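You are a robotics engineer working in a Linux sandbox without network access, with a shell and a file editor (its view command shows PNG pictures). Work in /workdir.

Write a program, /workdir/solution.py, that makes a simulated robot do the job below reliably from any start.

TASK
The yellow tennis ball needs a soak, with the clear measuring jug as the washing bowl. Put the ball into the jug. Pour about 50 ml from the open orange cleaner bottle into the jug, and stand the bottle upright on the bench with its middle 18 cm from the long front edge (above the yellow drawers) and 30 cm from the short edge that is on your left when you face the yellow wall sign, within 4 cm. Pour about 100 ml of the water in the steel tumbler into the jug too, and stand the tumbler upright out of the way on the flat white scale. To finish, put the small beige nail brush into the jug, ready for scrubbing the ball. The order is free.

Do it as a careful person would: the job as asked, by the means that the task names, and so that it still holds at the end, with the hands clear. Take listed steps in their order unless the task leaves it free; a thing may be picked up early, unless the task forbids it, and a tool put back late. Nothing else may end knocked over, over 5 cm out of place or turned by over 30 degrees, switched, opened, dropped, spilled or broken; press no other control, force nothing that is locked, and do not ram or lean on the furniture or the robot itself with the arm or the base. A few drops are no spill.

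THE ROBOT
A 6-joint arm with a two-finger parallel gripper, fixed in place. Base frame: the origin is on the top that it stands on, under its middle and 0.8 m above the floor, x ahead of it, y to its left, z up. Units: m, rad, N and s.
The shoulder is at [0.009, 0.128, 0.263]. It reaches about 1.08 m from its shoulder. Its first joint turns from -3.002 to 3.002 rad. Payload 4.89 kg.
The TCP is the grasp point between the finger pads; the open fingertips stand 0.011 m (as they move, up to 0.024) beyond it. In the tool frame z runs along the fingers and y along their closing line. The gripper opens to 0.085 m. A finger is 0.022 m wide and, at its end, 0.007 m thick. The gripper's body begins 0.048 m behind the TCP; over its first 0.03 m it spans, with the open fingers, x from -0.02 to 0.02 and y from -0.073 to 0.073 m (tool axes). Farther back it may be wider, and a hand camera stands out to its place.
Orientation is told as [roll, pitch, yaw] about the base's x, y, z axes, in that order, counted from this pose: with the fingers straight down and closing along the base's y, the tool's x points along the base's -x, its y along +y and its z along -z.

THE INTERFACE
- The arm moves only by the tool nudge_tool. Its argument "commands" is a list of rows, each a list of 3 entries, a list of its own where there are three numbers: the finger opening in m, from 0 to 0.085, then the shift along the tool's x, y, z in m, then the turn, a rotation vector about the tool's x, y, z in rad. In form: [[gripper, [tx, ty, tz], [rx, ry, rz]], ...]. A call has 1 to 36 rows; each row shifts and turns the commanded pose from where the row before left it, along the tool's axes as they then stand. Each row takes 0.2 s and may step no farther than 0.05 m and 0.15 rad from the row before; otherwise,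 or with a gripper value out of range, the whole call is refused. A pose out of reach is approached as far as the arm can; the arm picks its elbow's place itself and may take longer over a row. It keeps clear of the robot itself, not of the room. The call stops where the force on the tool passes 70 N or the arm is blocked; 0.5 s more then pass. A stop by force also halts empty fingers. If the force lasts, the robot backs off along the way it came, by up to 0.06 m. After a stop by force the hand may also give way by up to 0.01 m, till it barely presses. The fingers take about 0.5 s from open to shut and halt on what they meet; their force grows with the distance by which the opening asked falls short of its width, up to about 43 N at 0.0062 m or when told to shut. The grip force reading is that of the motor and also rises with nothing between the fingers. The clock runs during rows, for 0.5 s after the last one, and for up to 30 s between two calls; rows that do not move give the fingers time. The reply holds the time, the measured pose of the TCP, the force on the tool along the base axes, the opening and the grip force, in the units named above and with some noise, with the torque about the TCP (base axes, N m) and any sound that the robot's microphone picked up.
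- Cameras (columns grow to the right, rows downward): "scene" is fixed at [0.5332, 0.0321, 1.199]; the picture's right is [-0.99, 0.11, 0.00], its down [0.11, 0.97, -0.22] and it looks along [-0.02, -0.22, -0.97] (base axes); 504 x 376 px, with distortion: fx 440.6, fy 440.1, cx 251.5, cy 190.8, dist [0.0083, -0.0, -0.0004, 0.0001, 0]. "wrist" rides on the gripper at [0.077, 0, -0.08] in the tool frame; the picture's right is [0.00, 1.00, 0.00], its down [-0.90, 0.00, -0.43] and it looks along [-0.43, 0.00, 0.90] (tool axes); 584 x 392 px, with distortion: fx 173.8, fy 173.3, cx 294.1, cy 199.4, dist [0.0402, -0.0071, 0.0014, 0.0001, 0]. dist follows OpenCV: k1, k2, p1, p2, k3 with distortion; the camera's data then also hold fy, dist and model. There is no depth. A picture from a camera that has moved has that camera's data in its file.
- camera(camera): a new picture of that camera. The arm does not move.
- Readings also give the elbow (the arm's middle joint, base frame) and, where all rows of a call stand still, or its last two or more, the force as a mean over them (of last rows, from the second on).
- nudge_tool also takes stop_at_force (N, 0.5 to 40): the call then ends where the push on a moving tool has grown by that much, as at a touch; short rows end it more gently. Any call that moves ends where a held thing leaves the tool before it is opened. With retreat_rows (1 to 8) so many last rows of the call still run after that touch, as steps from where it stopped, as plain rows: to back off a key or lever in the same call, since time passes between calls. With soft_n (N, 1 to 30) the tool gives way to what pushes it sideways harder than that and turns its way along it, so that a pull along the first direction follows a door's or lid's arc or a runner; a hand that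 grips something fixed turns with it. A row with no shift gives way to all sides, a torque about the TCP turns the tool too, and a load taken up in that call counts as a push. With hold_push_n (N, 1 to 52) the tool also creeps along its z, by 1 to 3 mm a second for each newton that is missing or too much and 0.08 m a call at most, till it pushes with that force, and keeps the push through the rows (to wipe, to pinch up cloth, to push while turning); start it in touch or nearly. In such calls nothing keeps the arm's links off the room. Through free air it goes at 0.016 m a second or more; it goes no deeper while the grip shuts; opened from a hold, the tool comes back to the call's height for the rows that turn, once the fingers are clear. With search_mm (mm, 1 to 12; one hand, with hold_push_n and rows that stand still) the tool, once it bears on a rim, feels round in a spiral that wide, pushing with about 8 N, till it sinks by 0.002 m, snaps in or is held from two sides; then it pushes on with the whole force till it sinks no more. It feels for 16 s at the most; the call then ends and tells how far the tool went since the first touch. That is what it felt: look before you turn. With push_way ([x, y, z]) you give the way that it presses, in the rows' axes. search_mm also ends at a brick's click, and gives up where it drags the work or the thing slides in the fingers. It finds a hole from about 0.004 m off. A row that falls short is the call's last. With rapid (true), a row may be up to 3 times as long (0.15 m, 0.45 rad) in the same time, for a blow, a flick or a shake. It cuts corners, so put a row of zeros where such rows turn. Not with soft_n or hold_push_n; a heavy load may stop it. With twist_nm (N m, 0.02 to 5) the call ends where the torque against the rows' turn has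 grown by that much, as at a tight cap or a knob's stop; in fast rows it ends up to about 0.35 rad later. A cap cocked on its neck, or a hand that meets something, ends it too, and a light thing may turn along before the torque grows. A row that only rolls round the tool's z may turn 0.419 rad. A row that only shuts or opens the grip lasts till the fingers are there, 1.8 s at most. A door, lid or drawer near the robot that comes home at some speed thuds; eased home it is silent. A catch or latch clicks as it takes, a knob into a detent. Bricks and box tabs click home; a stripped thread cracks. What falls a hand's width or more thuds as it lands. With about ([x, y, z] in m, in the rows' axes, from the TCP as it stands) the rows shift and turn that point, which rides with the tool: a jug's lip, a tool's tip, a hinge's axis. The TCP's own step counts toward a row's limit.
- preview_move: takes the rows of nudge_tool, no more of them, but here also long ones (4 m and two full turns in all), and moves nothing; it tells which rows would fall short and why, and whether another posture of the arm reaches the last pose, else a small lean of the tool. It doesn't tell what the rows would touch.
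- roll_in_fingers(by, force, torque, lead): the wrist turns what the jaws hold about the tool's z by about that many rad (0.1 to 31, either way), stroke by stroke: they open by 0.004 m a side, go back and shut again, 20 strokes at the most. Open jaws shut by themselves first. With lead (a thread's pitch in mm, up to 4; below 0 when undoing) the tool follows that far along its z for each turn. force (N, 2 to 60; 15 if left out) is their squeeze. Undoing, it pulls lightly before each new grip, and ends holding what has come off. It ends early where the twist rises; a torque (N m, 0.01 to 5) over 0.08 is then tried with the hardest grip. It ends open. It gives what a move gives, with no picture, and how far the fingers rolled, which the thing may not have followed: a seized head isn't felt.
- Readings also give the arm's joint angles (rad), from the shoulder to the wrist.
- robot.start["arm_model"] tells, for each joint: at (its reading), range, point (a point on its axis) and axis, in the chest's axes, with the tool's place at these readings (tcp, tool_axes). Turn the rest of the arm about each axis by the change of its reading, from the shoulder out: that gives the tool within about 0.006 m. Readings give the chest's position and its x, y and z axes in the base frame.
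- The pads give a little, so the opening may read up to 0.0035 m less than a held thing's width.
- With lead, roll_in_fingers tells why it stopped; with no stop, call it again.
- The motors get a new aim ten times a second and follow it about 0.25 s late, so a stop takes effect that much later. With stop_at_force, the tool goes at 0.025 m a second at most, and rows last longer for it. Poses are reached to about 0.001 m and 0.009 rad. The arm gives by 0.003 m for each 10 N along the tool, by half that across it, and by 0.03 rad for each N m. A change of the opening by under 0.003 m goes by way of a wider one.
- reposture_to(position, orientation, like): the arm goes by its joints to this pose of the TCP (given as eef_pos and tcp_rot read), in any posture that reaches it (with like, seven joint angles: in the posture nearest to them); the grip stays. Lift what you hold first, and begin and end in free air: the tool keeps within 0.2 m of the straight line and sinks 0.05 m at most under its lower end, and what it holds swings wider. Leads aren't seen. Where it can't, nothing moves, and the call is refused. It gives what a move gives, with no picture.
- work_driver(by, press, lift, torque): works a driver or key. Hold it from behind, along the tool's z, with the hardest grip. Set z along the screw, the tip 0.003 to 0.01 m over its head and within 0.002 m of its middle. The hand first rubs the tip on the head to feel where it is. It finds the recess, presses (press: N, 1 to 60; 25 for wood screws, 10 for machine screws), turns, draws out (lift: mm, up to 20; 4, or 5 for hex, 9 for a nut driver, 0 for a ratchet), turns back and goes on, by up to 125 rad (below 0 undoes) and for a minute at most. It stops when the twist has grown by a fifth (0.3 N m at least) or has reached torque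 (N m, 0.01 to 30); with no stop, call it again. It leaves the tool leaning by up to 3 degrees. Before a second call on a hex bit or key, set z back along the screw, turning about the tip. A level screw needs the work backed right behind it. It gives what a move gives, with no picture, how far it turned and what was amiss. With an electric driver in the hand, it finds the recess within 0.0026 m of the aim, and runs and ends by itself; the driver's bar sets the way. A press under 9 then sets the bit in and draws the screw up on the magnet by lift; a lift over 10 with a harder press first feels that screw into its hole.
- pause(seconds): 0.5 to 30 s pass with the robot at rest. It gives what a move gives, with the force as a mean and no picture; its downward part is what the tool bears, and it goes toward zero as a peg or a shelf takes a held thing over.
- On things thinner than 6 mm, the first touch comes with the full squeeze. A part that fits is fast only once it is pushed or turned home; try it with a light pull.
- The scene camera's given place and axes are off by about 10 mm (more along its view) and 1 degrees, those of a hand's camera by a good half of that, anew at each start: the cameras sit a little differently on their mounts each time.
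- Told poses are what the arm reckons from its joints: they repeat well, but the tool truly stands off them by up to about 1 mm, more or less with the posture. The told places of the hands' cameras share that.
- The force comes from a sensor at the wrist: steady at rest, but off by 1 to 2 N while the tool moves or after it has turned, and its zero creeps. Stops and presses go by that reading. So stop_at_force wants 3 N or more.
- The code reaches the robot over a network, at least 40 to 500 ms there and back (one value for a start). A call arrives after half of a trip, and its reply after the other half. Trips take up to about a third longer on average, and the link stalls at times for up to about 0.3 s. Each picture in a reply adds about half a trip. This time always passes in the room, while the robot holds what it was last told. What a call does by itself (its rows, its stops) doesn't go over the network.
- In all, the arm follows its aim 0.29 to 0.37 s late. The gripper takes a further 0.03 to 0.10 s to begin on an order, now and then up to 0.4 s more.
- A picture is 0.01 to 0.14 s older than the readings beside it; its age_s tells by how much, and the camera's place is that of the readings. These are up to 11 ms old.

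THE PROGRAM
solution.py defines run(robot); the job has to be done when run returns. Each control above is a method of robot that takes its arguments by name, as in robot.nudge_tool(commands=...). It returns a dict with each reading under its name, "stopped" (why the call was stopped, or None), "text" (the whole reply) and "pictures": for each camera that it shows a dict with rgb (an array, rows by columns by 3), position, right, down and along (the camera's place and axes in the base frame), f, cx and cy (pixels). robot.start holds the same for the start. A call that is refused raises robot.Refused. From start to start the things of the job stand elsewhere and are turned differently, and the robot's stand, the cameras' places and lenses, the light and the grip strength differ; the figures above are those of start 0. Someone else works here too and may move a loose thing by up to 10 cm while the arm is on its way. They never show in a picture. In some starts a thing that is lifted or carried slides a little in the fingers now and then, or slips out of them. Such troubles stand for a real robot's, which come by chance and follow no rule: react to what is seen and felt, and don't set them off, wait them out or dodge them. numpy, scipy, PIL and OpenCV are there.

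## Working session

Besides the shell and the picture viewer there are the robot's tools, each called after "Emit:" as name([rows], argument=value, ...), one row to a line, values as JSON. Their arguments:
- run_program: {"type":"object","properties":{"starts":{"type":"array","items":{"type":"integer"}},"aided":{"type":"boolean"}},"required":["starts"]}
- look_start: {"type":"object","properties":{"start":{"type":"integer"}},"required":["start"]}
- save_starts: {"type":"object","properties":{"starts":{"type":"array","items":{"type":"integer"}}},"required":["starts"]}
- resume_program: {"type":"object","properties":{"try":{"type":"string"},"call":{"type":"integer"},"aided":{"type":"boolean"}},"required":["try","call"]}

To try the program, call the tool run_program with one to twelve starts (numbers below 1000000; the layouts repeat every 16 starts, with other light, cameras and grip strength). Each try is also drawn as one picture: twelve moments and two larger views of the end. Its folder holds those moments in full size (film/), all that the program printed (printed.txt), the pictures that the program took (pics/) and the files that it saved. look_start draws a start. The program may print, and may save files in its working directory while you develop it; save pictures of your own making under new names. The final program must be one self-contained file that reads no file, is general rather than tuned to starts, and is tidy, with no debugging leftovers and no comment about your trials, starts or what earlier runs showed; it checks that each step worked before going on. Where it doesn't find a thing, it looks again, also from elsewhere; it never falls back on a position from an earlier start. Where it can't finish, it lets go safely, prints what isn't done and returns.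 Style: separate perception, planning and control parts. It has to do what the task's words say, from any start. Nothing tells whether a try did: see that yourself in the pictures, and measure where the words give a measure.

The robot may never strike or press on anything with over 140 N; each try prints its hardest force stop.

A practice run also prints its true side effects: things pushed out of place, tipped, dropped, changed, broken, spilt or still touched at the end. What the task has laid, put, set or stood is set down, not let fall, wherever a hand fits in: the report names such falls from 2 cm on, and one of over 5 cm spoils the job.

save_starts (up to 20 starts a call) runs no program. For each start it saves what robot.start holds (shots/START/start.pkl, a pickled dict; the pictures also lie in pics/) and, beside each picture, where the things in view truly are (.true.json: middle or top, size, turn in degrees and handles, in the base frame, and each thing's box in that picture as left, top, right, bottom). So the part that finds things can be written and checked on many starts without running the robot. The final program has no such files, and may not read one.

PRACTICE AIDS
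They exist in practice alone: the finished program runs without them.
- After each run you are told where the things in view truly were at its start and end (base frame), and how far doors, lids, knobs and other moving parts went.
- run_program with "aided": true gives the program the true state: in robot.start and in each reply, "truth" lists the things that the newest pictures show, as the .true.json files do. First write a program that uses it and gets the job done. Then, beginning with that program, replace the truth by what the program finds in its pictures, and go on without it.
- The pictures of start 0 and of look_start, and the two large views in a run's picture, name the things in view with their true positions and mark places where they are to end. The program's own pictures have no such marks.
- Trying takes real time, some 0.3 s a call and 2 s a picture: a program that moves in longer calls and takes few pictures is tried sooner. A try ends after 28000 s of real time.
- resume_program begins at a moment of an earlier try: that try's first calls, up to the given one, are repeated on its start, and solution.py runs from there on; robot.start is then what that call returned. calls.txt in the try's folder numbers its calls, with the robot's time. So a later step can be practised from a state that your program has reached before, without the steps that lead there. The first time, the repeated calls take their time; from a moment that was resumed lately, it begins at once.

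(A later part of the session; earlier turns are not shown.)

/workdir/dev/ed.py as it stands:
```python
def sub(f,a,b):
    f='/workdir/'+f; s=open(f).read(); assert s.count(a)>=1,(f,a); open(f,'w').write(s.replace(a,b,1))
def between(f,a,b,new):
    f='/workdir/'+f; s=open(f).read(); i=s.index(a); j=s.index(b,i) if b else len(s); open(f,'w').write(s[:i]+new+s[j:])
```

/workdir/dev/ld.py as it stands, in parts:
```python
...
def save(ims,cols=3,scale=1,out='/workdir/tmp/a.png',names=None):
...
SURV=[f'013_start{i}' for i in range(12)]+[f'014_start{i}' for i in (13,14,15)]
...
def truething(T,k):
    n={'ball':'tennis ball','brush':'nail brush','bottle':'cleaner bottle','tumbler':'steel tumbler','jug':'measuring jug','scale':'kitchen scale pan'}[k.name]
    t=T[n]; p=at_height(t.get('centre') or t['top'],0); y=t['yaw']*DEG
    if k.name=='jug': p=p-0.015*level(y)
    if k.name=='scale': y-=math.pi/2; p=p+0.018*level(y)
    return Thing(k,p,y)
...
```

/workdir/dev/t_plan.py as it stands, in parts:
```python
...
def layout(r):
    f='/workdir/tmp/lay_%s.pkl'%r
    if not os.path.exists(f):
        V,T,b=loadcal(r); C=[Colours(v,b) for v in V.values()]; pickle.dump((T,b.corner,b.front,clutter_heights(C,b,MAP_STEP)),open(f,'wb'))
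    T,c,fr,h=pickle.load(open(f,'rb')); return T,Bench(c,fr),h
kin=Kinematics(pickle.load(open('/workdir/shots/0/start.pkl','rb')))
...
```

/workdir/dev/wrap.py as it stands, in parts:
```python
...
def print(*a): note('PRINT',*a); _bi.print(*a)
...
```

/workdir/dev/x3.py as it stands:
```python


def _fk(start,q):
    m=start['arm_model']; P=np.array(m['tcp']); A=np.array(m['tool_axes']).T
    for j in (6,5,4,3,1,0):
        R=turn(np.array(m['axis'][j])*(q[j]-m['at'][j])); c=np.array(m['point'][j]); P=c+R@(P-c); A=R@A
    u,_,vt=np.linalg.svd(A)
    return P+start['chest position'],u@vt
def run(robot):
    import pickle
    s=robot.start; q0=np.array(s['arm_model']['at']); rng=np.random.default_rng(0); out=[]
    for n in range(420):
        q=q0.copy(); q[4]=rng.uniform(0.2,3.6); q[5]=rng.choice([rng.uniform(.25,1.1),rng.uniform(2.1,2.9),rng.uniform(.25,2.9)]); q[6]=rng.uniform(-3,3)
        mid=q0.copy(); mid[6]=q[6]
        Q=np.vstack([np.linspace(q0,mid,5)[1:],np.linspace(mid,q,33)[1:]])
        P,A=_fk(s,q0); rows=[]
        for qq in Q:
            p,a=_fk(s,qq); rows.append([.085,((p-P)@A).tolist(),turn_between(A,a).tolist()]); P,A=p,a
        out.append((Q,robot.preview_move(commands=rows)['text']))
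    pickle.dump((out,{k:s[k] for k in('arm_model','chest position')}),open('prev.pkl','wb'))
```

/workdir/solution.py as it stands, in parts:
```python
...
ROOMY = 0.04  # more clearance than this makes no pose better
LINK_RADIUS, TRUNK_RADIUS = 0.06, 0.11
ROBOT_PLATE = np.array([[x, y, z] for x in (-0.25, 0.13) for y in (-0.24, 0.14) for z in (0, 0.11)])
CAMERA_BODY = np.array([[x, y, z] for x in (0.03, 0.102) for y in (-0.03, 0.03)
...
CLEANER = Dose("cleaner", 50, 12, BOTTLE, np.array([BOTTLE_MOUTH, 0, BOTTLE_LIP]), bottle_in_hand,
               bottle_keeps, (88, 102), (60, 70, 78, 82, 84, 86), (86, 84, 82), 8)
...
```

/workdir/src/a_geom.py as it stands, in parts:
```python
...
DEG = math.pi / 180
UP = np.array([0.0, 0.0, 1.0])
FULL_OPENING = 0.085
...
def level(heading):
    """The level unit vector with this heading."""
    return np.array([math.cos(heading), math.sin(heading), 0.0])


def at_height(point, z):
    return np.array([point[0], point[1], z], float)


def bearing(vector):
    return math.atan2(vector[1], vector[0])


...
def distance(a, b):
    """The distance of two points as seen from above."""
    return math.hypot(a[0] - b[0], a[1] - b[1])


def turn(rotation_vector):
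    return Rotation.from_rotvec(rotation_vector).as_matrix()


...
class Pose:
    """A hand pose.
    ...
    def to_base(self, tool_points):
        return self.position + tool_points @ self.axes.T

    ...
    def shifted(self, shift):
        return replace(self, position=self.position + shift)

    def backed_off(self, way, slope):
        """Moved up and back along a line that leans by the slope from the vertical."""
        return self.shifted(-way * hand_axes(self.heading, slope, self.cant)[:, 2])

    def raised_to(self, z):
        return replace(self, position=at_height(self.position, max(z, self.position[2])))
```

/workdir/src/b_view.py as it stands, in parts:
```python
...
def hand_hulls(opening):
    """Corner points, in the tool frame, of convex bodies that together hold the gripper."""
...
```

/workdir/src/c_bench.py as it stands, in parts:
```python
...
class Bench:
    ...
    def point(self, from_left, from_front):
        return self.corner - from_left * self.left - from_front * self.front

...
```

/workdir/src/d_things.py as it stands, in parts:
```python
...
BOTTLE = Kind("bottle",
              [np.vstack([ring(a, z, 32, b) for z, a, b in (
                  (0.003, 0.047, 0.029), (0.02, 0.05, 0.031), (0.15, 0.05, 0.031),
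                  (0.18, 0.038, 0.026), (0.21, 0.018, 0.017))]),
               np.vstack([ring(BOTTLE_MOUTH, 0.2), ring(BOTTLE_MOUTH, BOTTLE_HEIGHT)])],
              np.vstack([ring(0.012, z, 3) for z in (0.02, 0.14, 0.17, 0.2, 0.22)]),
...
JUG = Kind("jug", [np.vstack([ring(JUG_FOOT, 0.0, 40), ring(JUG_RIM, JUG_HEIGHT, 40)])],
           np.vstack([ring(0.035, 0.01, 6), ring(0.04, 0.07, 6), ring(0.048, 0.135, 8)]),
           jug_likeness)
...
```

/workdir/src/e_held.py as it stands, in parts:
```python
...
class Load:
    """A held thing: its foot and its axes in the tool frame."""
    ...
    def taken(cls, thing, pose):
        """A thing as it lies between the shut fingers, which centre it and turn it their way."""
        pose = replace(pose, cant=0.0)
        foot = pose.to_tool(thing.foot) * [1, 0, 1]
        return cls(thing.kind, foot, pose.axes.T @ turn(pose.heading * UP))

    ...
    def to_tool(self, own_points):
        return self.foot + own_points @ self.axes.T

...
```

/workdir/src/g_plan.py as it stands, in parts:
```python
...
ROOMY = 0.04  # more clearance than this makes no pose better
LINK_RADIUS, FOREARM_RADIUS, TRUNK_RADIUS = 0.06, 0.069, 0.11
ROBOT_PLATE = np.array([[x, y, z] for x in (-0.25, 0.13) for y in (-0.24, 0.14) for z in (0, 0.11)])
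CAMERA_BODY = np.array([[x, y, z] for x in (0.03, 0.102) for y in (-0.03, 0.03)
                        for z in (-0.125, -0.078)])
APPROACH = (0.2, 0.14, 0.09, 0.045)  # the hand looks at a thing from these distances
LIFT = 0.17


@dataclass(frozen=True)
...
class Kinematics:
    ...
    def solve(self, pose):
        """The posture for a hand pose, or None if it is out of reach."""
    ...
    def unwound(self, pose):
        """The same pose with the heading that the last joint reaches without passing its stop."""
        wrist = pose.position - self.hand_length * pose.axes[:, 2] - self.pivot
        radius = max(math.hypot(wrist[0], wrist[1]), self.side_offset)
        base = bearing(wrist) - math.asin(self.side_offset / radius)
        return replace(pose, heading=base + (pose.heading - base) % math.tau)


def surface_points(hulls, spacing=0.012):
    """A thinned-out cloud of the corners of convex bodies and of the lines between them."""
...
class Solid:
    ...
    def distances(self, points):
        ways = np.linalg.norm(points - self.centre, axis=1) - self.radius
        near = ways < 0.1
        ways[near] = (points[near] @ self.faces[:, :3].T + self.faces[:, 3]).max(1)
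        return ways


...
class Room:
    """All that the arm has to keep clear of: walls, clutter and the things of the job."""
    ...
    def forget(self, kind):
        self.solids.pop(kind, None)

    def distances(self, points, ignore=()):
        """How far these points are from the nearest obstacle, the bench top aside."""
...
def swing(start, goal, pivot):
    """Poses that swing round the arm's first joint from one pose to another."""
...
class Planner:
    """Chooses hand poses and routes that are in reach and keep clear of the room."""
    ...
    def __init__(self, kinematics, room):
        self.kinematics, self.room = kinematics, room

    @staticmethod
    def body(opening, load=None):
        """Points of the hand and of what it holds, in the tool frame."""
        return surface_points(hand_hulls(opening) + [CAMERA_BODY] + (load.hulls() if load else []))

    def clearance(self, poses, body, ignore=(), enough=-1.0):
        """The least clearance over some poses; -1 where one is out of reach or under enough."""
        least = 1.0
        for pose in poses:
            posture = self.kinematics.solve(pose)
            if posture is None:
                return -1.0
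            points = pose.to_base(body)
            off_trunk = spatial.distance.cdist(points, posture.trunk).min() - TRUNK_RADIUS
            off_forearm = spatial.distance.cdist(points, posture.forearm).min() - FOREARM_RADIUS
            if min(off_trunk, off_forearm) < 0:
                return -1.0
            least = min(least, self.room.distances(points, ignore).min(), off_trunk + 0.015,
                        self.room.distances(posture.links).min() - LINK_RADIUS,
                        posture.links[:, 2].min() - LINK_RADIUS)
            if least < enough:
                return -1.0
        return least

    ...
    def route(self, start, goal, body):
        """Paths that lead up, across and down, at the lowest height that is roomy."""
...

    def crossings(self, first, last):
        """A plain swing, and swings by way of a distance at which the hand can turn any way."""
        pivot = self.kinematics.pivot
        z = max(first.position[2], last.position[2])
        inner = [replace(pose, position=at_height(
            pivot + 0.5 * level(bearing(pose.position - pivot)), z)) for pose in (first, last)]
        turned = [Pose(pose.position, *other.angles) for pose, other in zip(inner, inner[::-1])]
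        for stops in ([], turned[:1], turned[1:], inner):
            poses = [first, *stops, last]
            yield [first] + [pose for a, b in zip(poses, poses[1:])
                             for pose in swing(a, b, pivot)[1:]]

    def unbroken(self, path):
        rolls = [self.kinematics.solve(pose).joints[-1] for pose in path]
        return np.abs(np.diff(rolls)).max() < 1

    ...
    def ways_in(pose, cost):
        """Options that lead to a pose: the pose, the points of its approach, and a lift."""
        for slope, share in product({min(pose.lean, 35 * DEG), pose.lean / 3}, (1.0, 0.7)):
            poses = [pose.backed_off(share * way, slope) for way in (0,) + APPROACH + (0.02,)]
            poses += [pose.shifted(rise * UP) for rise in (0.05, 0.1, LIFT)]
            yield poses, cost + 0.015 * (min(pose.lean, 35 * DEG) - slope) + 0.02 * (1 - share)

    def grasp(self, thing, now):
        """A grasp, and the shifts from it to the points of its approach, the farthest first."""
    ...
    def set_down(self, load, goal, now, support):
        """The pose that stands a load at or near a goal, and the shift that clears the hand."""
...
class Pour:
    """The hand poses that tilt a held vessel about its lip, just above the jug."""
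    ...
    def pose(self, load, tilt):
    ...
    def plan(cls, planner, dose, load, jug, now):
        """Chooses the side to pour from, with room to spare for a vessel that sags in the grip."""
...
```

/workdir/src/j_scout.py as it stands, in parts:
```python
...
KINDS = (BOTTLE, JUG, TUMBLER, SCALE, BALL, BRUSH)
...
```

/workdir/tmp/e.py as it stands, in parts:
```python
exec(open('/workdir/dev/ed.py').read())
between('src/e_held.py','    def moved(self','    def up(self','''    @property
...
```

View /workdir/tmp/a.png

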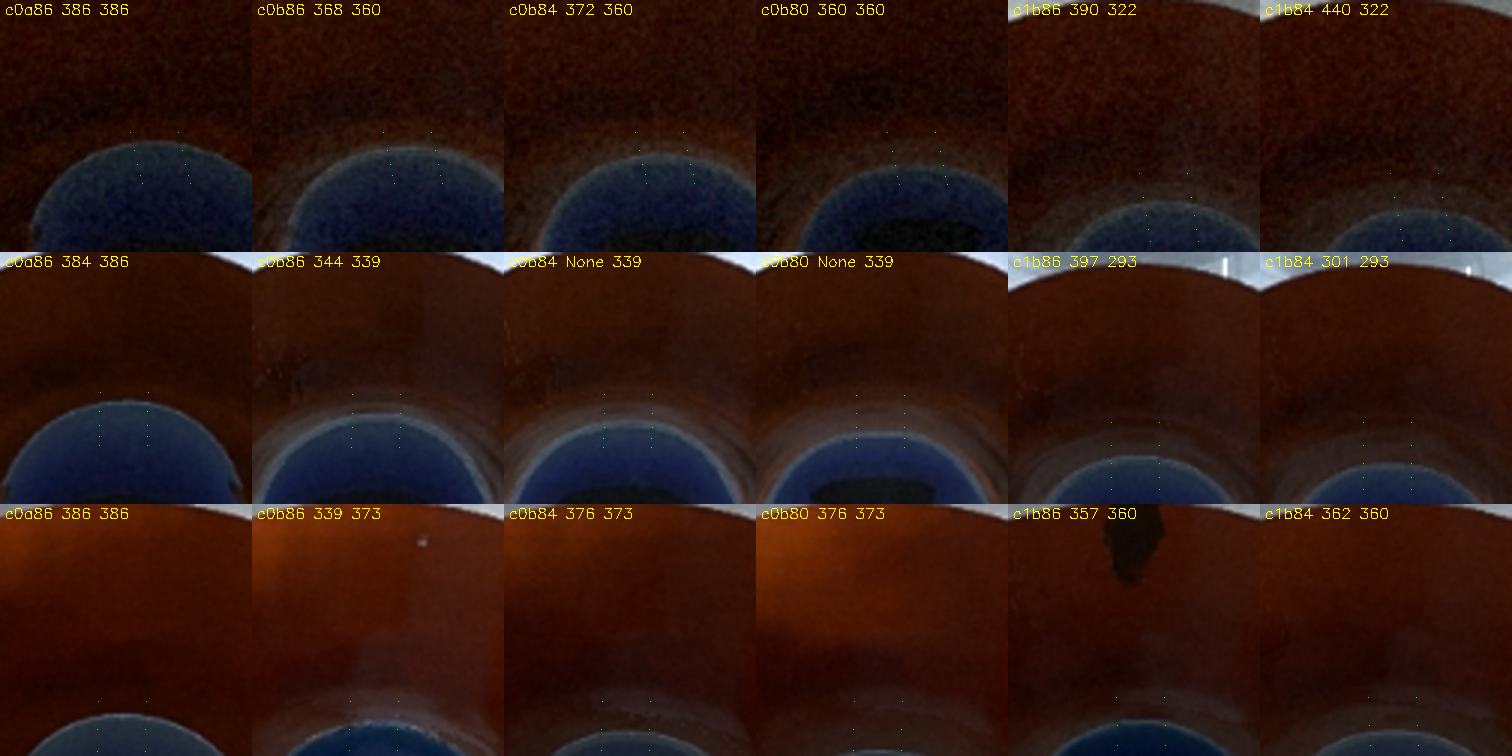

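```bash
cd /workdir && sed -i 's/^body=.*/body=surface_points(hand_hulls(.085))/' dev/t_self.py && python3 dev/t_self.py | sed -n 2,14p | cut -c1-1500
python3 - <<'E'
exec(open('dev/ed.py').read())
sub('src/g_plan.py',"LINK_RADIUS, FOREARM_RADIUS, TRUNK_RADIUS = 0.06, 0.069, 0.11","LINK_RADIUS, TRUNK_RADIUS = 0.06, 0.11\nFOREARM_RADIUS, FOREARM_GUARD = 0.042, 0.069  # the arm keeps its gripper outside the guard")
sub('src/g_plan.py',"""            off_forearm = spatial.distance.cdist(points, posture.forearm).min() - FOREARM_RADIUS
            if min(off_trunk, off_forearm) < 0:
""","""            if off_trunk < 0 or self.meets_forearm(pose.to_tool(posture.forearm), body):
""")
sub('src/g_plan.py',"""    def clearance(self""","""    def meets_forearm(self, forearm, body):
        return (spatial.distance.cdist(forearm, self.gripper).min() < FOREARM_GUARD
                or spatial.distance.cdist(forearm, body).min() < FOREARM_RADIUS)

    def clearance(self""")
sub('src/g_plan.py',"        self.kinematics, self.room = kinematics, room\n","        self.kinematics, self.room = kinematics, room\n        self.gripper = surface_points(hand_hulls(FULL_OPENING))\n")
E
export OMP_NUM_THREADS=1; timeout 570 python3 dev/t_plan.py
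```

```text
ok poses 14917 [0.05670765 0.07150666 0.09244906 0.16452306] [0.05670765 0.07115046 0.08669008 0.11889948]
0.25 222 [0.231 0.119]
0.5 737 [0.218 0.119]
0.75 1233 [0.194 0.119]
1.0 1821 [0.183 0.119]
1.25 2264 [0.169 0.119]
1.5 4017 [0.109 0.117]
1.75 1834 [0.073 0.108]
2.0 1506 [0.077 0.094]
2.25 893 [0.059 0.071]
2.5 357 [0.057 0.057]
2.75 33 [0.061 0.065]
34 [0.057 0.057 2.758 0.   ] | 32 [0.064 0.064 2.682 0.   ] | 36 [0.064 0.064 2.575 0.   ] | 35 [0.061 0.061 2.599 0.   ] | 35 [0.058 0.068 2.816 0.   ] | 34 [0.064 0.064 2.725 0.   ] | 34 [0.056 0.056 2.659 0.   ] | 36 [0.054 0.071 2.71  0.   ] | 35 [0.06  0.06  2.605 0.   ] | 33 [0.06  0.06  2.617 0.   ] | 31 [0.054 0.054 2.683 0.   ] | 33 [0.066 0.066 2.662 0.   ] | 33 [0.061 0.061 2.604 0.   ] | 34 [0.065 0.065 2.558 0.   ] | 33 [6.300e-02 6.300e-02 2.575e+00 1.000e-03] | 35 [0.056 0.071 2.502 0.   ] | 32 [0.061 0.061 2.646 0.   ] | 28 [6.600e-02 6.600e-02 2.554e+00 1.000e-03] | 30 [0.059 0.059 2.646 0.   ] | 34 [0.054 0.054 2.686 0.   ] | 35 [0.06  0.06  2.627 0.   ] | 29 [0.064 0.064 2.59  0.   ] | 31 [0.059 0.059 2.641 0.   ] | 34 [6.300e-02 6.300e-02 2.643e+00 1.000e-03] | 36 [0.06  0.06  2.623 0.   ] | 36 [0.056 0.056 2.669 0.   ] | 35 [0.057 0.067 2.73  0.   ] | 29 [6.100e-02 6.100e-02 2.604e+00 1.000e-03] | 34 [0.061 0.061 2.597 0.   ] | 35 [0.057 0.063 2.637 0.   ] | 28 [0.065 0.065 2.564 0.   ] | 32 [0.061 0.061 2.596 0.   ] | 30 [0.065 0.065 2.638 0.   ] | 35 [0.054 0.054 2.684 0.   ] | 34 [0.067 0.067 2.78  0.   ] | 
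t0 FAIL there is no free way for the hand 1s
t1 |bo 102 58 0 3 c26 FAIL there is no free way for the hand 1s
t2 |bo 215 58 0 3 c24 p230 0.34 s 70 c59 0.34 |tu  80 35 0 0 c43 p 80 0.27 s220 c32 0.30 |ba 200  0 0 0 c43 r200 0.21 |br 200 15 24 20 c13 r200 0.21 2s
t3 |bo 192 58 0 3 c16 p240 0.32 s 60 c43 0.31 |tu 150 35 0 0 c49 p130 0.27 s-20 c21 0.27 |ba  20  0 0 0 c43 r 20 0.21 |br   6  0 -24 0 c-2 r 20 0.24 2s
t4 |bo 197 58 0 3 c21 FAIL there is no free way for the hand 1s
t5 |bo 298 58 0 3 c41 FAIL there is no free way for the hand 1s
t6 |bo 211 58 0 3 c24 FAIL there is no free way for the hand 1s
t7 |bo 183 58 0 3 c24 p110 0.32 s 60 c46 0.31 |tu 110 35 0 0 c45 p110 0.27 s250 c41 0.27 |ba 270  0 0 0 c41 r270 0.21 |br 125  0 0 0 c49 r130 0.20 2s
t8 |bo 106 58 0 3 c 0 p110 0.34 s 70 c59 0.34 |tu 210 35 0 0 c40 p210 0.27 s250 c41 0.27 |ba 250  0 0 0 c50 r250 0.21 |br 272 45 -12 0 c45 r270 0.20 2s
t9 |bo  90 58 0 3 c40 p 90 0.34 s 60 c49 0.34 |tu 150 35 0 0 c49 p130 0.27 s230 c39 0.27 |ba 230  0 0 0 c44 r230 0.21 |br 217  0 0 0 c51 r220 0.20 2s
10 FAIL there is no free way for the hand 1s
11 |bo 104 58 0 3 c12 p100 0.34 s 60 c43 0.34 |tu  90 35 0 0 c49 p 90 0.27 s230 c41 0.27 |ba 210  0 0 0 c42 r210 0.21 |br 174  0 0 0 c40 r170 0.20 2s
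13 FAIL there is no free way for the hand 1s
14 FAIL there is no free way for the hand 1s
15 FAIL there is no room to take the bottle 0s
```

```bash
cd /workdir && sed -i 's/^body=.*/body=np.array([CAMERA_IN_TOOL])/' dev/t_self.py && python3 dev/t_self.py | sed -n 2,14p | cut -c1-900; ls runs/019_start5/film | head -20
```

```text
ok poses 14917 [0.04773291 0.08664101 0.13297058 0.24344748] [0.04773291 0.08729435 0.1324107  0.18927958]
0.25 222 [0.275 0.164]
0.5 737 [0.244 0.164]
0.75 1233 [0.23  0.164]
1.0 1821 [0.221 0.164]
1.25 2264 [0.194 0.164]
1.5 4017 [0.155 0.156]
1.75 1834 [0.134 0.133]
2.0 1506 [0.084 0.104]
2.25 893 [0.073 0.077]
2.5 357 [0.052 0.052]
2.75 33 [0.048 0.048]
34 [0.17  0.169 2.758 0.   ] | 32 [0.106 0.106 2.682 0.   ] | 36 [0.171 0.167 2.575 0.   ] | 35 [0.164 0.161 2.599 0.   ] | 35 [0.172 0.181 2.816 0.   ] | 34 [0.176 0.176 2.725 0.   ] | 34 [0.157 0.157 2.659 0.   ] | 36 [0.075 0.075 2.71  0.   ] | 35 [0.138 0.136 2.605 0.   ] | 33 [0.144 0.142 2.617 0.   ] | 31 [0.155 0.155 2.683 0.   ] | 33 [0.178 0.176 2.662 0.   ] | 33 [0.137 0.137 2.604 0.   ] | 34 [0.165 0.161 2.558 0.   ] | 33 [1.670e-01 1.670e-01 2.575e+00 1.000e-03] | 35 [0.095 0.15  2.502 0.   ] | 32 [0.173 0.171 2.646 0.   ] | 28 [1.610e-01 1.610e-01 2.554e+00 1.000e-03] | 30 [0.17  0.17  2.646 0.   ] | 34 [0.13  0.136 2.686 0.   ] | 35 [0.146 0.144 2.627 0.   ] | 29 [0.174 0.171 2.59  0.   ] | 31 [0.124 0.123 2.641 0.   ] | 34 [1.160e-01 1.160e-01 2.643e+00 1.000e-03] | 36 [0.168 0.168 2.623 0.   ] | 36 [0.164 0.164 2.669 0.   ] | 35 [0.095 0.095 2.73  0.   ] | 29 [1.650e-01 1
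00_0s.png
01_37s.png
02_64s.png
03_90s.png
04_110s.png
05_147s.png
06_178s.png
07_227s.png
08_267s.png
09_338s.png
10_402s.png
11_486s.png
```

```bash
cd /workdir && python3 - <<'E'
from PIL import Image
import glob
fs=sorted(glob.glob('runs/019_start5/film/*.png'))
ims=[Image.open(f) for f in fs]; print(ims[0].size)
w,h=ims[0].size
W=Image.new('RGB',(w*2,h*2))
for k,i in enumerate((0,3,7,9)): W.paste(ims[i],((k%2)*w,(k//2)*h))
W.save('tmp/a.png')
E
```

```text
(640, 400)
```

View /workdir/tmp/a.png

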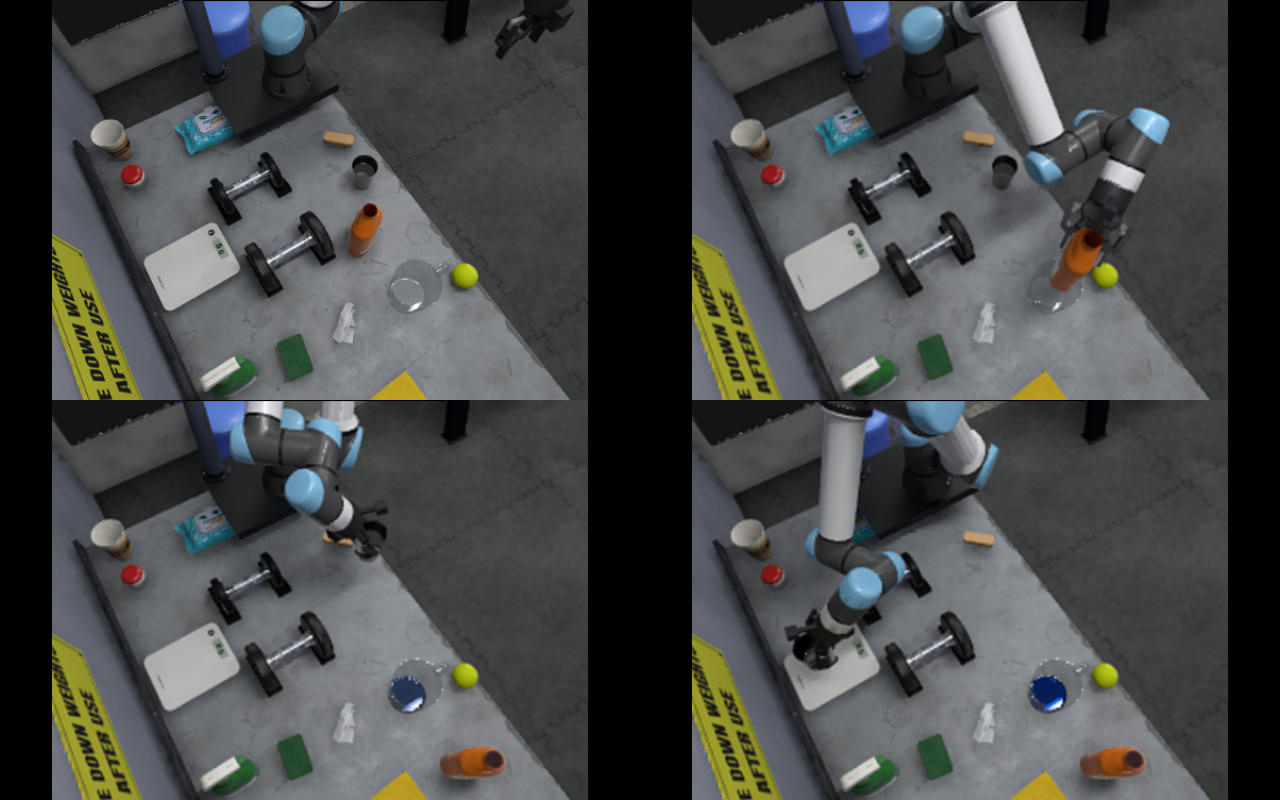

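```bash
cd /workdir && python3 - <<'E'
exec(open('dev/ed.py').read())
between('src/g_plan.py',"    def crossings(","    def unbroken(",'''    def crossings(self, first, last):
        """A plain swing, and swings by way of a distance and a lean that let the hand turn."""
        pivot = self.kinematics.pivot
        z = max(first.position[2], last.position[2])
        for lean in {math.pi, min(EASY_LEAN, max(first.lean, last.lean))}:
            ends = [replace(pose, lean=min(pose.lean, lean)) for pose in (first, last)]
            inner = [replace(pose, position=at_height(
                pivot + 0.5 * level(bearing(pose.position - pivot)), z)) for pose in ends]
            turned = [Pose(pose.position, *other.angles) for pose, other in zip(inner, inner[::-1])]
            for stops in ([], turned[:1], turned[1:], inner):
                poses = [first, ends[0], *stops, ends[1], last]
                yield [first] + [pose for a, b in zip(poses, poses[1:])
                                 for pose in swing(a, b, pivot)[1:]]

''')
sub('src/g_plan.py',"        for lean in {math.pi, min(EASY_LEAN, max(first.lean, last.lean))}:\n","        steepest = max(first.lean, last.lean)\n        for lean in [steepest] + [EASY_LEAN] * (steepest > 1.2 * EASY_LEAN):\n")
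sub('src/g_plan.py',"LIFT = 0.17\n","LIFT = 0.17\nEASY_LEAN = 35 * DEG  # up to this lean the hand can take any heading\n")
sub('src/g_plan.py',"product({min(pose.lean, 35 * DEG), pose.lean / 3}","product({min(pose.lean, EASY_LEAN), pose.lean / 3}")
sub('src/g_plan.py',"(min(pose.lean, 35 * DEG) - slope)","(min(pose.lean, EASY_LEAN) - slope)")
sub('src/g_plan.py',"[EASY_LEAN] * (steepest > 1.2 * EASY_LEAN)","([EASY_LEAN] if steepest > 1.2 * EASY_LEAN else [])")
E
export OMP_NUM_THREADS=1; timeout 570 python3 dev/t_plan.py
```

```text
t0 |bo 270 58 0 3 c33 p270 0.34 s 60 c47 0.34 |tu  80 35 0 0 c45 p 80 0.27 s-40 c38 0.36 |ba   0 45 0 0 c45 r 20 0.21 |br 105  0 0 20 c36 r110 0.23 3s
t1 |bo 102 58 0 3 c26 FAIL there is no free way for the hand 2s
t2 |bo 215 58 0 3 c24 p230 0.34 s 70 c59 0.34 |tu  80 35 0 0 c43 p 80 0.27 s220 c32 0.30 |ba 200  0 0 0 c43 r200 0.21 |br 200 15 24 20 c13 r200 0.21 2s
t3 |bo 192 58 0 3 c16 p240 0.32 s 60 c43 0.31 |tu 150 35 0 0 c49 p130 0.27 s-20 c21 0.27 |ba  20  0 0 0 c43 r 20 0.21 |br   6  0 -24 0 c-2 r 20 0.24 2s
t4 |bo 197 58 0 3 c21 p270 0.34 s 60 c50 0.31 |tu 240 35 0 0 c40 p240 0.27 s240 c41 0.27 |ba 240  0 0 0 c46 r240 0.21 |br 308  0 -24 0 c56 r310 0.21 3s
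t5 |bo 298 58 0 3 c41 p300 0.34 s 60 c46 0.34 |tu  70 35 0 0 c47 p 70 0.27 s250 c41 0.27 |ba 270 45 0 0 c40 r270 0.21 |br 227 30 0 0 c51 r230 0.20 2s
t6 |bo 211 58 0 3 c24 FAIL there is no free way for the hand 1s
t7 |bo 183 58 0 3 c24 p110 0.32 s 60 c46 0.31 |tu 110 35 0 0 c45 p110 0.27 s250 c41 0.27 |ba 270  0 0 0 c41 r270 0.21 |br 125  0 0 0 c49 r130 0.20 2s
t8 |bo 106 58 0 3 c 0 p110 0.34 s 70 c59 0.34 |tu 210 35 0 0 c40 p210 0.27 s250 c41 0.27 |ba 250  0 0 0 c50 r250 0.21 |br 272 45 -12 0 c45 r270 0.20 2s
t9 |bo  90 58 0 3 c40 p 90 0.34 s 60 c49 0.34 |tu 150 35 0 0 c49 p130 0.27 s230 c39 0.27 |ba 230  0 0 0 c44 r230 0.21 |br 217  0 0 0 c51 r220 0.20 2s
10 |bo 270 58 0 3 c33 p270 0.34 s 70 c56 0.34 |tu 100 35 0 0 c49 p100 0.27 s-30 c22 0.27 |ba 120  0 0 0 c41 r120 0.21 |br  94  0 -12 20 c36 r 90 0.23 3s
11 |bo 104 58 0 3 c12 p100 0.34 s 60 c43 0.34 |tu  90 35 0 0 c49 p 90 0.27 s230 c41 0.27 |ba 210  0 0 0 c42 r210 0.21 |br 174  0 0 0 c40 r170 0.20 2s
13 |bo 270 58 0 3 c21 p270 0.34 s 60 c46 0.34 |tu 230 35 0 0 c 8 p230 0.27 s230 c41 0.27 |ba 230  0 0 0 c41 r230 0.21 |br 227  0 0 0 c52 r230 0.20 2s
14 |bo 270 58 0 3 c33 p270 0.34 s 70 c56 0.34 |tu 240 35 0 0 c43 p240 0.27 s250 c41 0.30 |ba 310  0 0 0 c17 r310 0.21 |br 225  0 0 0 c44 r220 0.20 2s
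15 FAIL there is no room to take the bottle 0s
```

```bash
cd /workdir && cat > dev/t_dbg.py <<'E'
__name__='x'; exec(open('/workdir/dev/t_plan.py').read())
def why(P,pose,body,ign=()):
    po=kin.solve(pose)
    if po is None: return 'unreach'
    f=pose.to_tool(po.forearm); pts=pose.to_base(body)
    return 'q5 %.2f grip %.0f body %.0f trunk %.0f room %.0f links %.0f z %.0f'%(po.joints[4],1000*spatial.distance.cdist(f,P.gripper).min(),1000*spatial.distance.cdist(f,body).min(),1000*(spatial.distance.cdist(pts,po.trunk).min()-TRUNK_RADIUS),1000*P.room.distances(pts,ign).min(),1000*(P.room.distances(po.links).min()-LINK_RADIUS),1000*(po.links[:,2].min()-LINK_RADIUS))
for i in (1,6,14):
    r=SURV[i]; T,b,h=layout(r); th={k:truething(T,k) for k in KINDS}; room=Room(b,h,th.values()); P=Planner(kin,room); now=Pose(np.array([.3,0,.45]),math.pi,0.4)
    t=th[BOTTLE]; print(r,t.foot,t.yaw/DEG,'jug',th[JUG].foot)
    for hd in (t.yaw,t.yaw+math.pi):
        g=kin.unwound(Pose(t.foot+.148*UP-.003*level(hd),hd,58*DEG)); L=Load.taken(t,g)
        print(' heading',g.heading/DEG)
        for nm,p,bd in (('grasp',g,P.body(.085)),('back',g.backed_off(.2,35*DEG),P.body(.085)),('back20',g.backed_off(.14,19*DEG),P.body(.085)),('lift',g.shifted(.17*UP),P.body(.06,L)),('lift+',g.shifted(.23*UP),P.body(.06,L))): print('   ',nm,why(P,p,bd,[BOTTLE]))
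    if i<10:
        g,ap=P.grasp(t,now); L=Load.taken(t,g); room.forget(BOTTLE); now=g.shifted(.17*UP); p=Pour.plan(P,CLEANER,L,th[JUG],now); print('pour',p.heading/DEG,p.pose(L,0).position,why(P,p.pose(L,0),P.body(.06,L)))
E
python3 dev/t_dbg.py
```

```text
013_start1 [0.467 0.375 0.   ] 102.0 jug [0.5796066 0.5083934 0.       ]
 heading 102.0
    grasp q5 0.57 grip 120 body 120 trunk 273 room 36 links 26 z 169
    back q5 0.66 grip 119 body 119 trunk 238 room 152 links 152 z 332
    back20 q5 0.60 grip 119 body 119 trunk 256 room 121 links 126 z 301
    lift q5 0.57 grip 120 body 120 trunk 274 room 72 links 136 z 339
    lift+ q5 0.57 grip 120 body 120 trunk 282 room 101 links 174 z 399
 heading 282.0
    grasp q5 2.34 grip 89 body 43 trunk 296 room 21 links 41 z 169
    back q5 2.26 grip 94 body 50 trunk 243 room 100 links 96 z 332
    back20 q5 2.31 grip 91 body 46 trunk 271 room 100 links 59 z 301
    lift q5 2.34 grip 89 body 43 trunk 278 room 72 links 98 z 339
    lift+ q5 2.34 grip 89 body 43 trunk 269 room 100 links 155 z 399
pour 100.0 [0.58507652 0.47737195 0.31      ] q5 0.56 grip 119 body 119 trunk 358 room 20 links 153 z 331
013_start6 [ 0.588 -0.053  0.   ] -149.0 jug [ 0.77 -0.05  0.  ]
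 heading 211.0
    grasp q5 2.11 grip 102 body 68 trunk 262 room 28 links 24 z 169
    back q5 2.04 grip 106 body 60 trunk 180 room 100 links 79 z 332
    back20 q5 2.08 grip 104 body 67 trunk 216 room 100 links 45 z 301
    lift q5 2.11 grip 102 body 64 trunk 221 room 67 links 89 z 339
    lift+ q5 2.11 grip 102 body 59 trunk 205 room 100 links 148 z 399
 heading 31.000000000000004
    grasp q5 0.60 grip 119 body 119 trunk 220 room 24 links 7 z 169
    back q5 0.57 grip 119 body 119 trunk 155 room 125 links 138 z 332
    back20 q5 0.57 grip 120 body 120 trunk 199 room 114 links 114 z 301
    lift q5 0.60 grip 119 body 119 trunk 239 room 67 links 131 z 339
    lift+ q5 0.60 grip 119 body 119 trunk 256 room 100 links 153 z 399
pour 270.0 [ 0.77   -0.0185  0.31  ] q5 2.58 grip 76 body 59 trunk 353 room 20 links 83 z 331
014_start15 [ 0.559 -0.079  0.   ] -125.00000000000001 jug [ 0.72 -0.05  0.  ]
 heading 234.99999999999997
    grasp q5 2.38 grip 87 body 39 trunk 296 room 20 links 40 z 169
    back q5 2.29 grip 92 body 47 trunk 262 room 100 links 89 z 332
    back20 q5 2.34 grip 89 body 43 trunk 284 room 100 links 52 z 301
    lift q5 2.38 grip 87 body 39 trunk 289 room 48 links 93 z 339
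    lift+ q5 2.38 grip 87 body 39 trunk 284 room 66 links 151 z 399
 heading 54.999999999999986
    grasp q5 0.61 grip 119 body 119 trunk 237 room -4 links -21 z 169
    back q5 0.74 grip 120 body 120 trunk 202 room 101 links 127 z 332
    back20 q5 0.66 grip 119 body 119 trunk 219 room 87 links 110 z 301
    lift q5 0.61 grip 119 body 119 trunk 238 room 49 links 105 z 339
    lift+ q5 0.61 grip 119 body 119 trunk 247 room 66 links 130 z 399
```

```bash
cd /workdir && python3 - <<'E'
exec(open('dev/ed.py').read())
between('src/g_plan.py',"CAMERA_BODY =","APPROACH =","""CAMERA_BODY = np.array([[x, y, z] for x in (0.03, 0.102) for y in (-0.023, 0.023)
                        for z in (-0.108, -0.075)])
""")
sub('src/g_plan.py',"= 0.042, 0.069","= 0.04, 0.069")
E
export OMP_NUM_THREADS=1; timeout 570 python3 dev/t_plan.py
```

```text
t0 |bo 270 58 0 3 c33 p270 0.34 s 60 c47 0.34 |tu  80 35 0 0 c45 p 80 0.27 s-40 c38 0.36 |ba  20 30 0 0 c40 r 20 0.21 |br 105  0 0 20 c36 r110 0.23 3s
t1 |bo 102 58 0 3 c26 FAIL there is no free way for the hand 2s
t2 |bo 215 58 0 3 c24 p230 0.34 s 70 c59 0.34 |tu  80 35 0 0 c43 p 80 0.27 s220 c32 0.30 |ba 200  0 0 0 c43 r200 0.21 |br 200 15 24 20 c13 r200 0.21 2s
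t3 |bo 192 58 0 3 c16 p240 0.32 s 60 c43 0.31 |tu 150 35 0 0 c49 p130 0.27 s-20 c21 0.27 |ba  20  0 0 0 c43 r 20 0.21 |br   6  0 -24 0 c-2 r 20 0.24 2s
t4 |bo 197 58 0 3 c21 p240 0.32 s 60 c50 0.31 |tu 240 35 0 0 c40 p240 0.27 s240 c41 0.27 |ba 240  0 0 0 c46 r240 0.21 |br 308  0 -24 0 c56 r310 0.21 2s
t5 |bo 298 58 0 3 c41 p300 0.34 s 60 c46 0.34 |tu  70 35 0 0 c47 p 70 0.27 s230 c42 0.30 |ba 270 45 0 0 c40 r270 0.21 |br 227 30 0 0 c51 r230 0.20 2s
t6 |bo 211 58 0 3 c24 p240 0.32 s 70 c58 0.31 |tu 230 35 0 0 c40 p230 0.27 s200 c23 0.27 |ba 200  0 0 0 c41 r200 0.21 |br 207  0 0 0 c52 r210 0.20 2s
t7 |bo 183 58 0 3 c24 p250 0.34 s 60 c46 0.34 |tu 110 35 0 0 c45 p110 0.27 s230 c42 0.27 |ba 210  0 0 0 c43 r210 0.21 |br 125  0 0 0 c49 r130 0.20 2s
t8 |bo 106 58 0 3 c 0 p110 0.34 s 70 c59 0.34 |tu 210 35 0 0 c40 p210 0.27 s230 c42 0.27 |ba 230  0 0 0 c50 r230 0.21 |br 272 45 -12 0 c45 r270 0.20 2s
t9 |bo  90 58 0 3 c40 p 90 0.34 s 60 c49 0.34 |tu 160 35 0 0 c49 p130 0.27 s230 c42 0.27 |ba 230  0 0 0 c44 r230 0.21 |br 217  0 0 0 c52 r220 0.20 2s
10 |bo 270 58 0 3 c33 p270 0.34 s 70 c56 0.34 |tu 100 35 0 0 c49 p100 0.27 s-30 c22 0.27 |ba 120  0 0 0 c41 r120 0.21 |br  94  0 -12 20 c36 r 90 0.23 3s
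11 |bo 104 58 0 3 c12 p100 0.34 s 60 c43 0.34 |tu  90 35 0 0 c49 p 90 0.27 s230 c42 0.27 |ba 210  0 0 0 c42 r210 0.21 |br 174  0 0 0 c40 r170 0.20 2s
13 |bo 270 58 0 3 c21 p270 0.34 s 60 c46 0.34 |tu 230 35 0 0 c 8 p230 0.27 s230 c42 0.27 |ba 230  0 0 0 c41 r230 0.21 |br 227  0 0 0 c52 r230 0.20 2s
14 |bo 270 58 0 3 c33 p270 0.34 s 70 c56 0.34 |tu 240 35 0 0 c43 p240 0.27 s240 c41 0.30 |ba  10  0 0 0 c24 r 20 0.21 |br  45  0 0 0 c44 r 40 0.20 2s
15 |bo 235 58 0 3 c20 p230 0.34 s 70 c42 0.34 |tu 230 35 0 0 c42 p230 0.27 s260 c40 0.30 |ba 260  0 0 0 c46 r260 0.21 |br 246 45 -12 0 c44 r250 0.20 2s
```

```bash
cd /workdir && cat > dev/t_dbg2.py <<'E'
s=open('/workdir/dev/t_dbg.py').read(); exec(s[:s.index('for i in')])
r=SURV[1]; T,b,h=layout(r); th={k:truething(T,k) for k in KINDS}; room=Room(b,h,th.values()); P=Planner(kin,room); now=Pose(np.array([.3,0,.45]),math.pi,0.4)
t=th[BOTTLE]; g,ap=P.grasp(t,now); L=Load.taken(t,g); room.forget(BOTTLE); now=g.shifted(.17*UP); p=Pour.plan(P,CLEANER,L,th[JUG],now); body=P.body(.06,L)
goal=kin.unwound(p.pose(L,0)); print(now,goal,kin.ranges)
print(len(P.route(now,goal,body)))
now=goal
d,cl=P.set_down(L,b.point(.3,.18),now,None); goal=d.shifted(.17*UP); print(goal,why(P,goal,body))
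for a in P.crossings(now.raised_to(.35),goal.raised_to(.35)):
    print([why(P,q,body)[:7] for q in a][::2])
E
python3 dev/t_dbg2.py
```

```text
Pose(position=array([0.46762374, 0.37206556, 0.318     ]), heading=1.7802358370342162, lean=1.0122909661567112, cant=0.0) Pose(position=array([0.58507652, 0.47737195, 0.31      ]), heading=np.float64(1.7453292519943295), lean=1.0122909661567112, cant=0.0) [[-2.88706  2.88706]
 [-1.57806  1.87477]
 [ 0.4      2.68   ]
 [-1.07192  4.68475]
 [-2.88706  2.88706]
 [-2.97433  2.97433]]
3
Pose(position=array([0.71701563, 0.66004958, 0.318     ]), heading=np.float64(5.934119456780721), lean=1.0122909661567112, cant=0.0) q5 2.48 grip 74 body 74 trunk 372 room 100 links 81 z 336
['q5 0.56', 'q5 0.56', 'q5 0.61', 'q5 0.71', 'unreach', 'unreach', 'unreach', 'unreach', 'unreach', 'unreach', 'unreach', 'unreach', 'unreach', 'unreach', 'unreach', 'unreach', 'unreach', 'unreach', 'q5 2.48']
['q5 0.56', 'q5 0.56', 'q5 0.62', 'q5 0.74', 'q5 0.88', 'q5 1.03', 'q5 1.18', 'unreach', 'unreach', 'unreach', 'q5 1.80', 'q5 1.95', 'q5 2.10', 'q5 2.25', 'q5 2.38', 'q5 2.49', 'q5 2.57', 'q5 2.57', 'q5 2.48', 'q5 2.48', 'q5 2.48', 'q5 2.48', 'q5 2.48', 'q5 2.48', 'q5 2.48', 'q5 2.48', 'q5 2.48', 'q5 2.48']
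['q5 0.56', 'q5 0.56', 'q5 0.56', 'q5 0.56', 'q5 0.56', 'q5 0.57', 'q5 0.63', 'q5 0.72', 'q5 0.83', 'q5 0.95', 'q5 1.09', 'q5 1.23', 'unreach', 'unreach', 'unreach', 'unreach', 'unreach', 'unreach', 'unreach', 'unreach', 'unreach', 'unreach', 'q5 2.54', 'q5 2.48']
['q5 0.56', 'q5 0.56', 'q5 0.56', 'q5 0.56', 'q5 0.57', 'q5 0.58', 'q5 0.66', 'q5 0.78', 'q5 0.90', 'q5 1.03', 'q5 1.17', 'q5 1.31', 'q5 1.45', 'q5 1.59', 'q5 1.73', 'q5 1.87', 'q5 2.01', 'q5 2.15', 'q5 2.29', 'q5 2.42', 'q5 2.52', 'q5 2.58', 'q5 2.56', 'q5 2.51', 'q5 2.50', 'q5 2.50', 'q5 2.49', 'q5 2.49', 'q5 2.49', 'q5 2.49', 'q5 2.48', 'q5 2.48', 'q5 2.48']
['q5 0.56', 'q5 0.73', 'q5 0.89', 'q5 0.96', 'q5 0.97', 'q5 1.01', 'q5 1.08', 'unreach', 'unreach', 'unreach', 'unreach', 'unreach', 'unreach', 'unreach', 'unreach', 'unreach', 'unreach', 'unreach', 'unreach', 'unreach', 'unreach', 'unreach', 'q5 2.41']
['q5 0.56', 'q5 0.73', 'q5 0.89', 'q5 0.96', 'q5 0.97', 'q5 1.02', 'q5 1.10', 'q5 1.19', 'q5 1.29', 'q5 1.40', 'q5 1.51', 'q5 1.63', 'q5 1.74', 'q5 1.85', 'q5 1.95', 'q5 2.04', 'q5 2.11', 'q5 2.16', 'q5 2.18', 'q5 2.16', 'q5 2.10', 'q5 2.10', 'q5 2.10', 'q5 2.10', 'q5 2.11', 'q5 2.11', 'q5 2.11', 'q5 2.11', 'q5 2.11', 'unreach', 'unreach', 'q5 2.41']
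['q5 0.56', 'q5 0.73', 'q5 0.89', 'q5 0.97', 'q5 0.97', 'q5 0.96', 'q5 0.96', 'q5 0.96', 'q5 0.97', 'q5 1.01', 'q5 1.06', 'q5 1.14', 'q5 1.22', 'q5 1.32', 'q5 1.43', 'unreach', 'unreach', 'unreach', 'unreach', 'unreach', 'unreach', 'unreach', 'unreach', 'unreach', 'unreach', 'unreach', 'q5 2.34', 'q5 2.48']
['q5 0.56', 'q5 0.73', 'q5 0.89', 'q5 0.97', 'q5 0.97', 'q5 0.96', 'q5 0.96', 'q5 0.96', 'q5 0.98', 'q5 1.03', 'q5 1.10', 'q5 1.18', 'q5 1.28', 'q5 1.38', 'q5 1.48', 'q5 1.58', 'q5 1.69', 'q5 1.79', 'q5 1.89', 'q5 1.98', 'q5 2.07', 'q5 2.13', 'q5 2.17', 'q5 2.18', 'q5 2.15', 'q5 2.11', 'q5 2.11', 'q5 2.11', 'q5 2.11', 'q5 2.11', 'q5 2.11', 'q5 2.12', 'q5 2.12', 'q5 2.12', 'unreach', 'q5 2.34', 'q5 2.48']
```

```bash
cd /workdir && python3 - <<'E'
exec(open('dev/ed.py').read())
between('src/g_plan.py',"    def crossings(","    def unbroken(",'''    def crossings(self, first, last):
        """A plain swing, and swings by way of a distance and a lean that let the hand turn."""
        pivot = self.kinematics.pivot
        z = max(first.position[2], last.position[2])
        inner = [replace(pose, position=at_height(
            pivot + 0.5 * level(bearing(pose.position - pivot)), z)) for pose in (first, last)]
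        turned = [Pose(pose.position, *other.angles) for pose, other in zip(inner, inner[::-1])]
        eased = [[replace(pose, lean=min(pose.lean, EASY_LEAN)) for pose in poses]
                 for poses in ((first, last), inner)]
        for stops in ([], turned[:1], turned[1:], inner, *eased):
            poses = [first, *stops, last]
            yield [first] + [pose for a, b in zip(poses, poses[1:])
                             for pose in swing(a, b, pivot)[1:]]

''')
E
export OMP_NUM_THREADS=1; timeout 570 python3 dev/t_plan.py | cut -c1-200
```

```text
t0 |bo 270 58 0 3 c33 p270 0.34 s 60 c47 0.34 |tu  80 35 0 0 c45 p 80 0.27 s-40 c38 0.36 |ba  20 30 0 0 c40 r 20 0.21 |br 105  0 0 20 c36 r110 0.23 3s
t1 |bo 102 58 0 3 c26 p100 0.34 s340 c21 0.34 |tu 320 35 0 0 c45 p320 0.27 s300 c40 0.27 |ba 230  0 0 0 c41 r230 0.21 |br 259  0 0 0 c45 r260 0.20 2s
t2 |bo 215 58 0 3 c24 p230 0.34 s 70 c59 0.34 |tu  80 35 0 0 c43 p 80 0.27 s220 c32 0.30 |ba 200  0 0 0 c43 r200 0.21 |br 200 15 24 20 c13 r200 0.21 2s
t3 |bo 192 58 0 3 c16 p240 0.32 s 60 c43 0.31 |tu 150 35 0 0 c49 p130 0.27 s-20 c21 0.27 |ba  20  0 0 0 c43 r 20 0.21 |br   6  0 -24 0 c-2 r 20 0.24 3s
t4 |bo 197 58 0 3 c21 p240 0.32 s 60 c50 0.31 |tu 240 35 0 0 c40 p240 0.27 s240 c41 0.27 |ba 240  0 0 0 c46 r240 0.21 |br 308  0 -24 0 c56 r310 0.21 2s
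t5 |bo 298 58 0 3 c41 p300 0.34 s 60 c46 0.34 |tu  70 35 0 0 c47 p 70 0.27 s230 c42 0.30 |ba 270 45 0 0 c40 r270 0.21 |br 227 30 0 0 c51 r230 0.20 2s
t6 |bo 211 58 0 3 c24 p240 0.32 s 70 c58 0.31 |tu 230 35 0 0 c40 p230 0.27 s200 c23 0.27 |ba 200  0 0 0 c41 r200 0.21 |br 207  0 0 0 c52 r210 0.20 2s
t7 |bo 183 58 0 3 c24 p250 0.34 s 60 c46 0.34 |tu 110 35 0 0 c45 p110 0.27 s230 c42 0.27 |ba 210  0 0 0 c43 r210 0.21 |br 125  0 0 0 c49 r130 0.20 2s
t8 |bo 106 58 0 3 c 0 p110 0.34 s 70 c59 0.34 |tu 210 35 0 0 c40 p210 0.27 s230 c42 0.27 |ba 230  0 0 0 c50 r230 0.21 |br 272 45 -12 0 c45 r270 0.20 2s
t9 |bo  90 58 0 3 c40 p 90 0.34 s 60 c49 0.34 |tu 160 35 0 0 c49 p130 0.27 s230 c42 0.27 |ba 230  0 0 0 c44 r230 0.21 |br 217  0 0 0 c52 r220 0.20 2s
10 |bo 270 58 0 3 c33 p270 0.34 s 70 c56 0.34 |tu 100 35 0 0 c49 p100 0.27 s-30 c22 0.27 |ba 120  0 0 0 c41 r120 0.21 |br  94  0 -12 20 c36 r 90 0.23 3s
11 |bo 104 58 0 3 c12 p100 0.34 s 60 c43 0.34 |tu  90 35 0 0 c49 p 90 0.27 s230 c42 0.27 |ba 210  0 0 0 c42 r210 0.21 |br 174  0 0 0 c40 r170 0.20 2s
13 |bo 270 58 0 3 c21 p270 0.34 s 60 c46 0.34 |tu 230 35 0 0 c 8 p230 0.27 s230 c42 0.27 |ba 230  0 0 0 c41 r230 0.21 |br 227  0 0 0 c52 r230 0.20 2s
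14 |bo 270 58 0 3 c33 p270 0.34 s 70 c56 0.34 |tu 240 35 0 0 c43 p240 0.27 s240 c41 0.30 |ba  10  0 0 0 c24 r 20 0.21 |br  45  0 0 0 c44 r 40 0.20 2s
15 |bo 235 58 0 3 c20 p230 0.34 s 70 c42 0.34 |tu 230 35 0 0 c42 p230 0.27 s260 c40 0.30 |ba 260  0 0 0 c46 r260 0.21 |br 246 45 -12 0 c44 r250 0.20 2s
```

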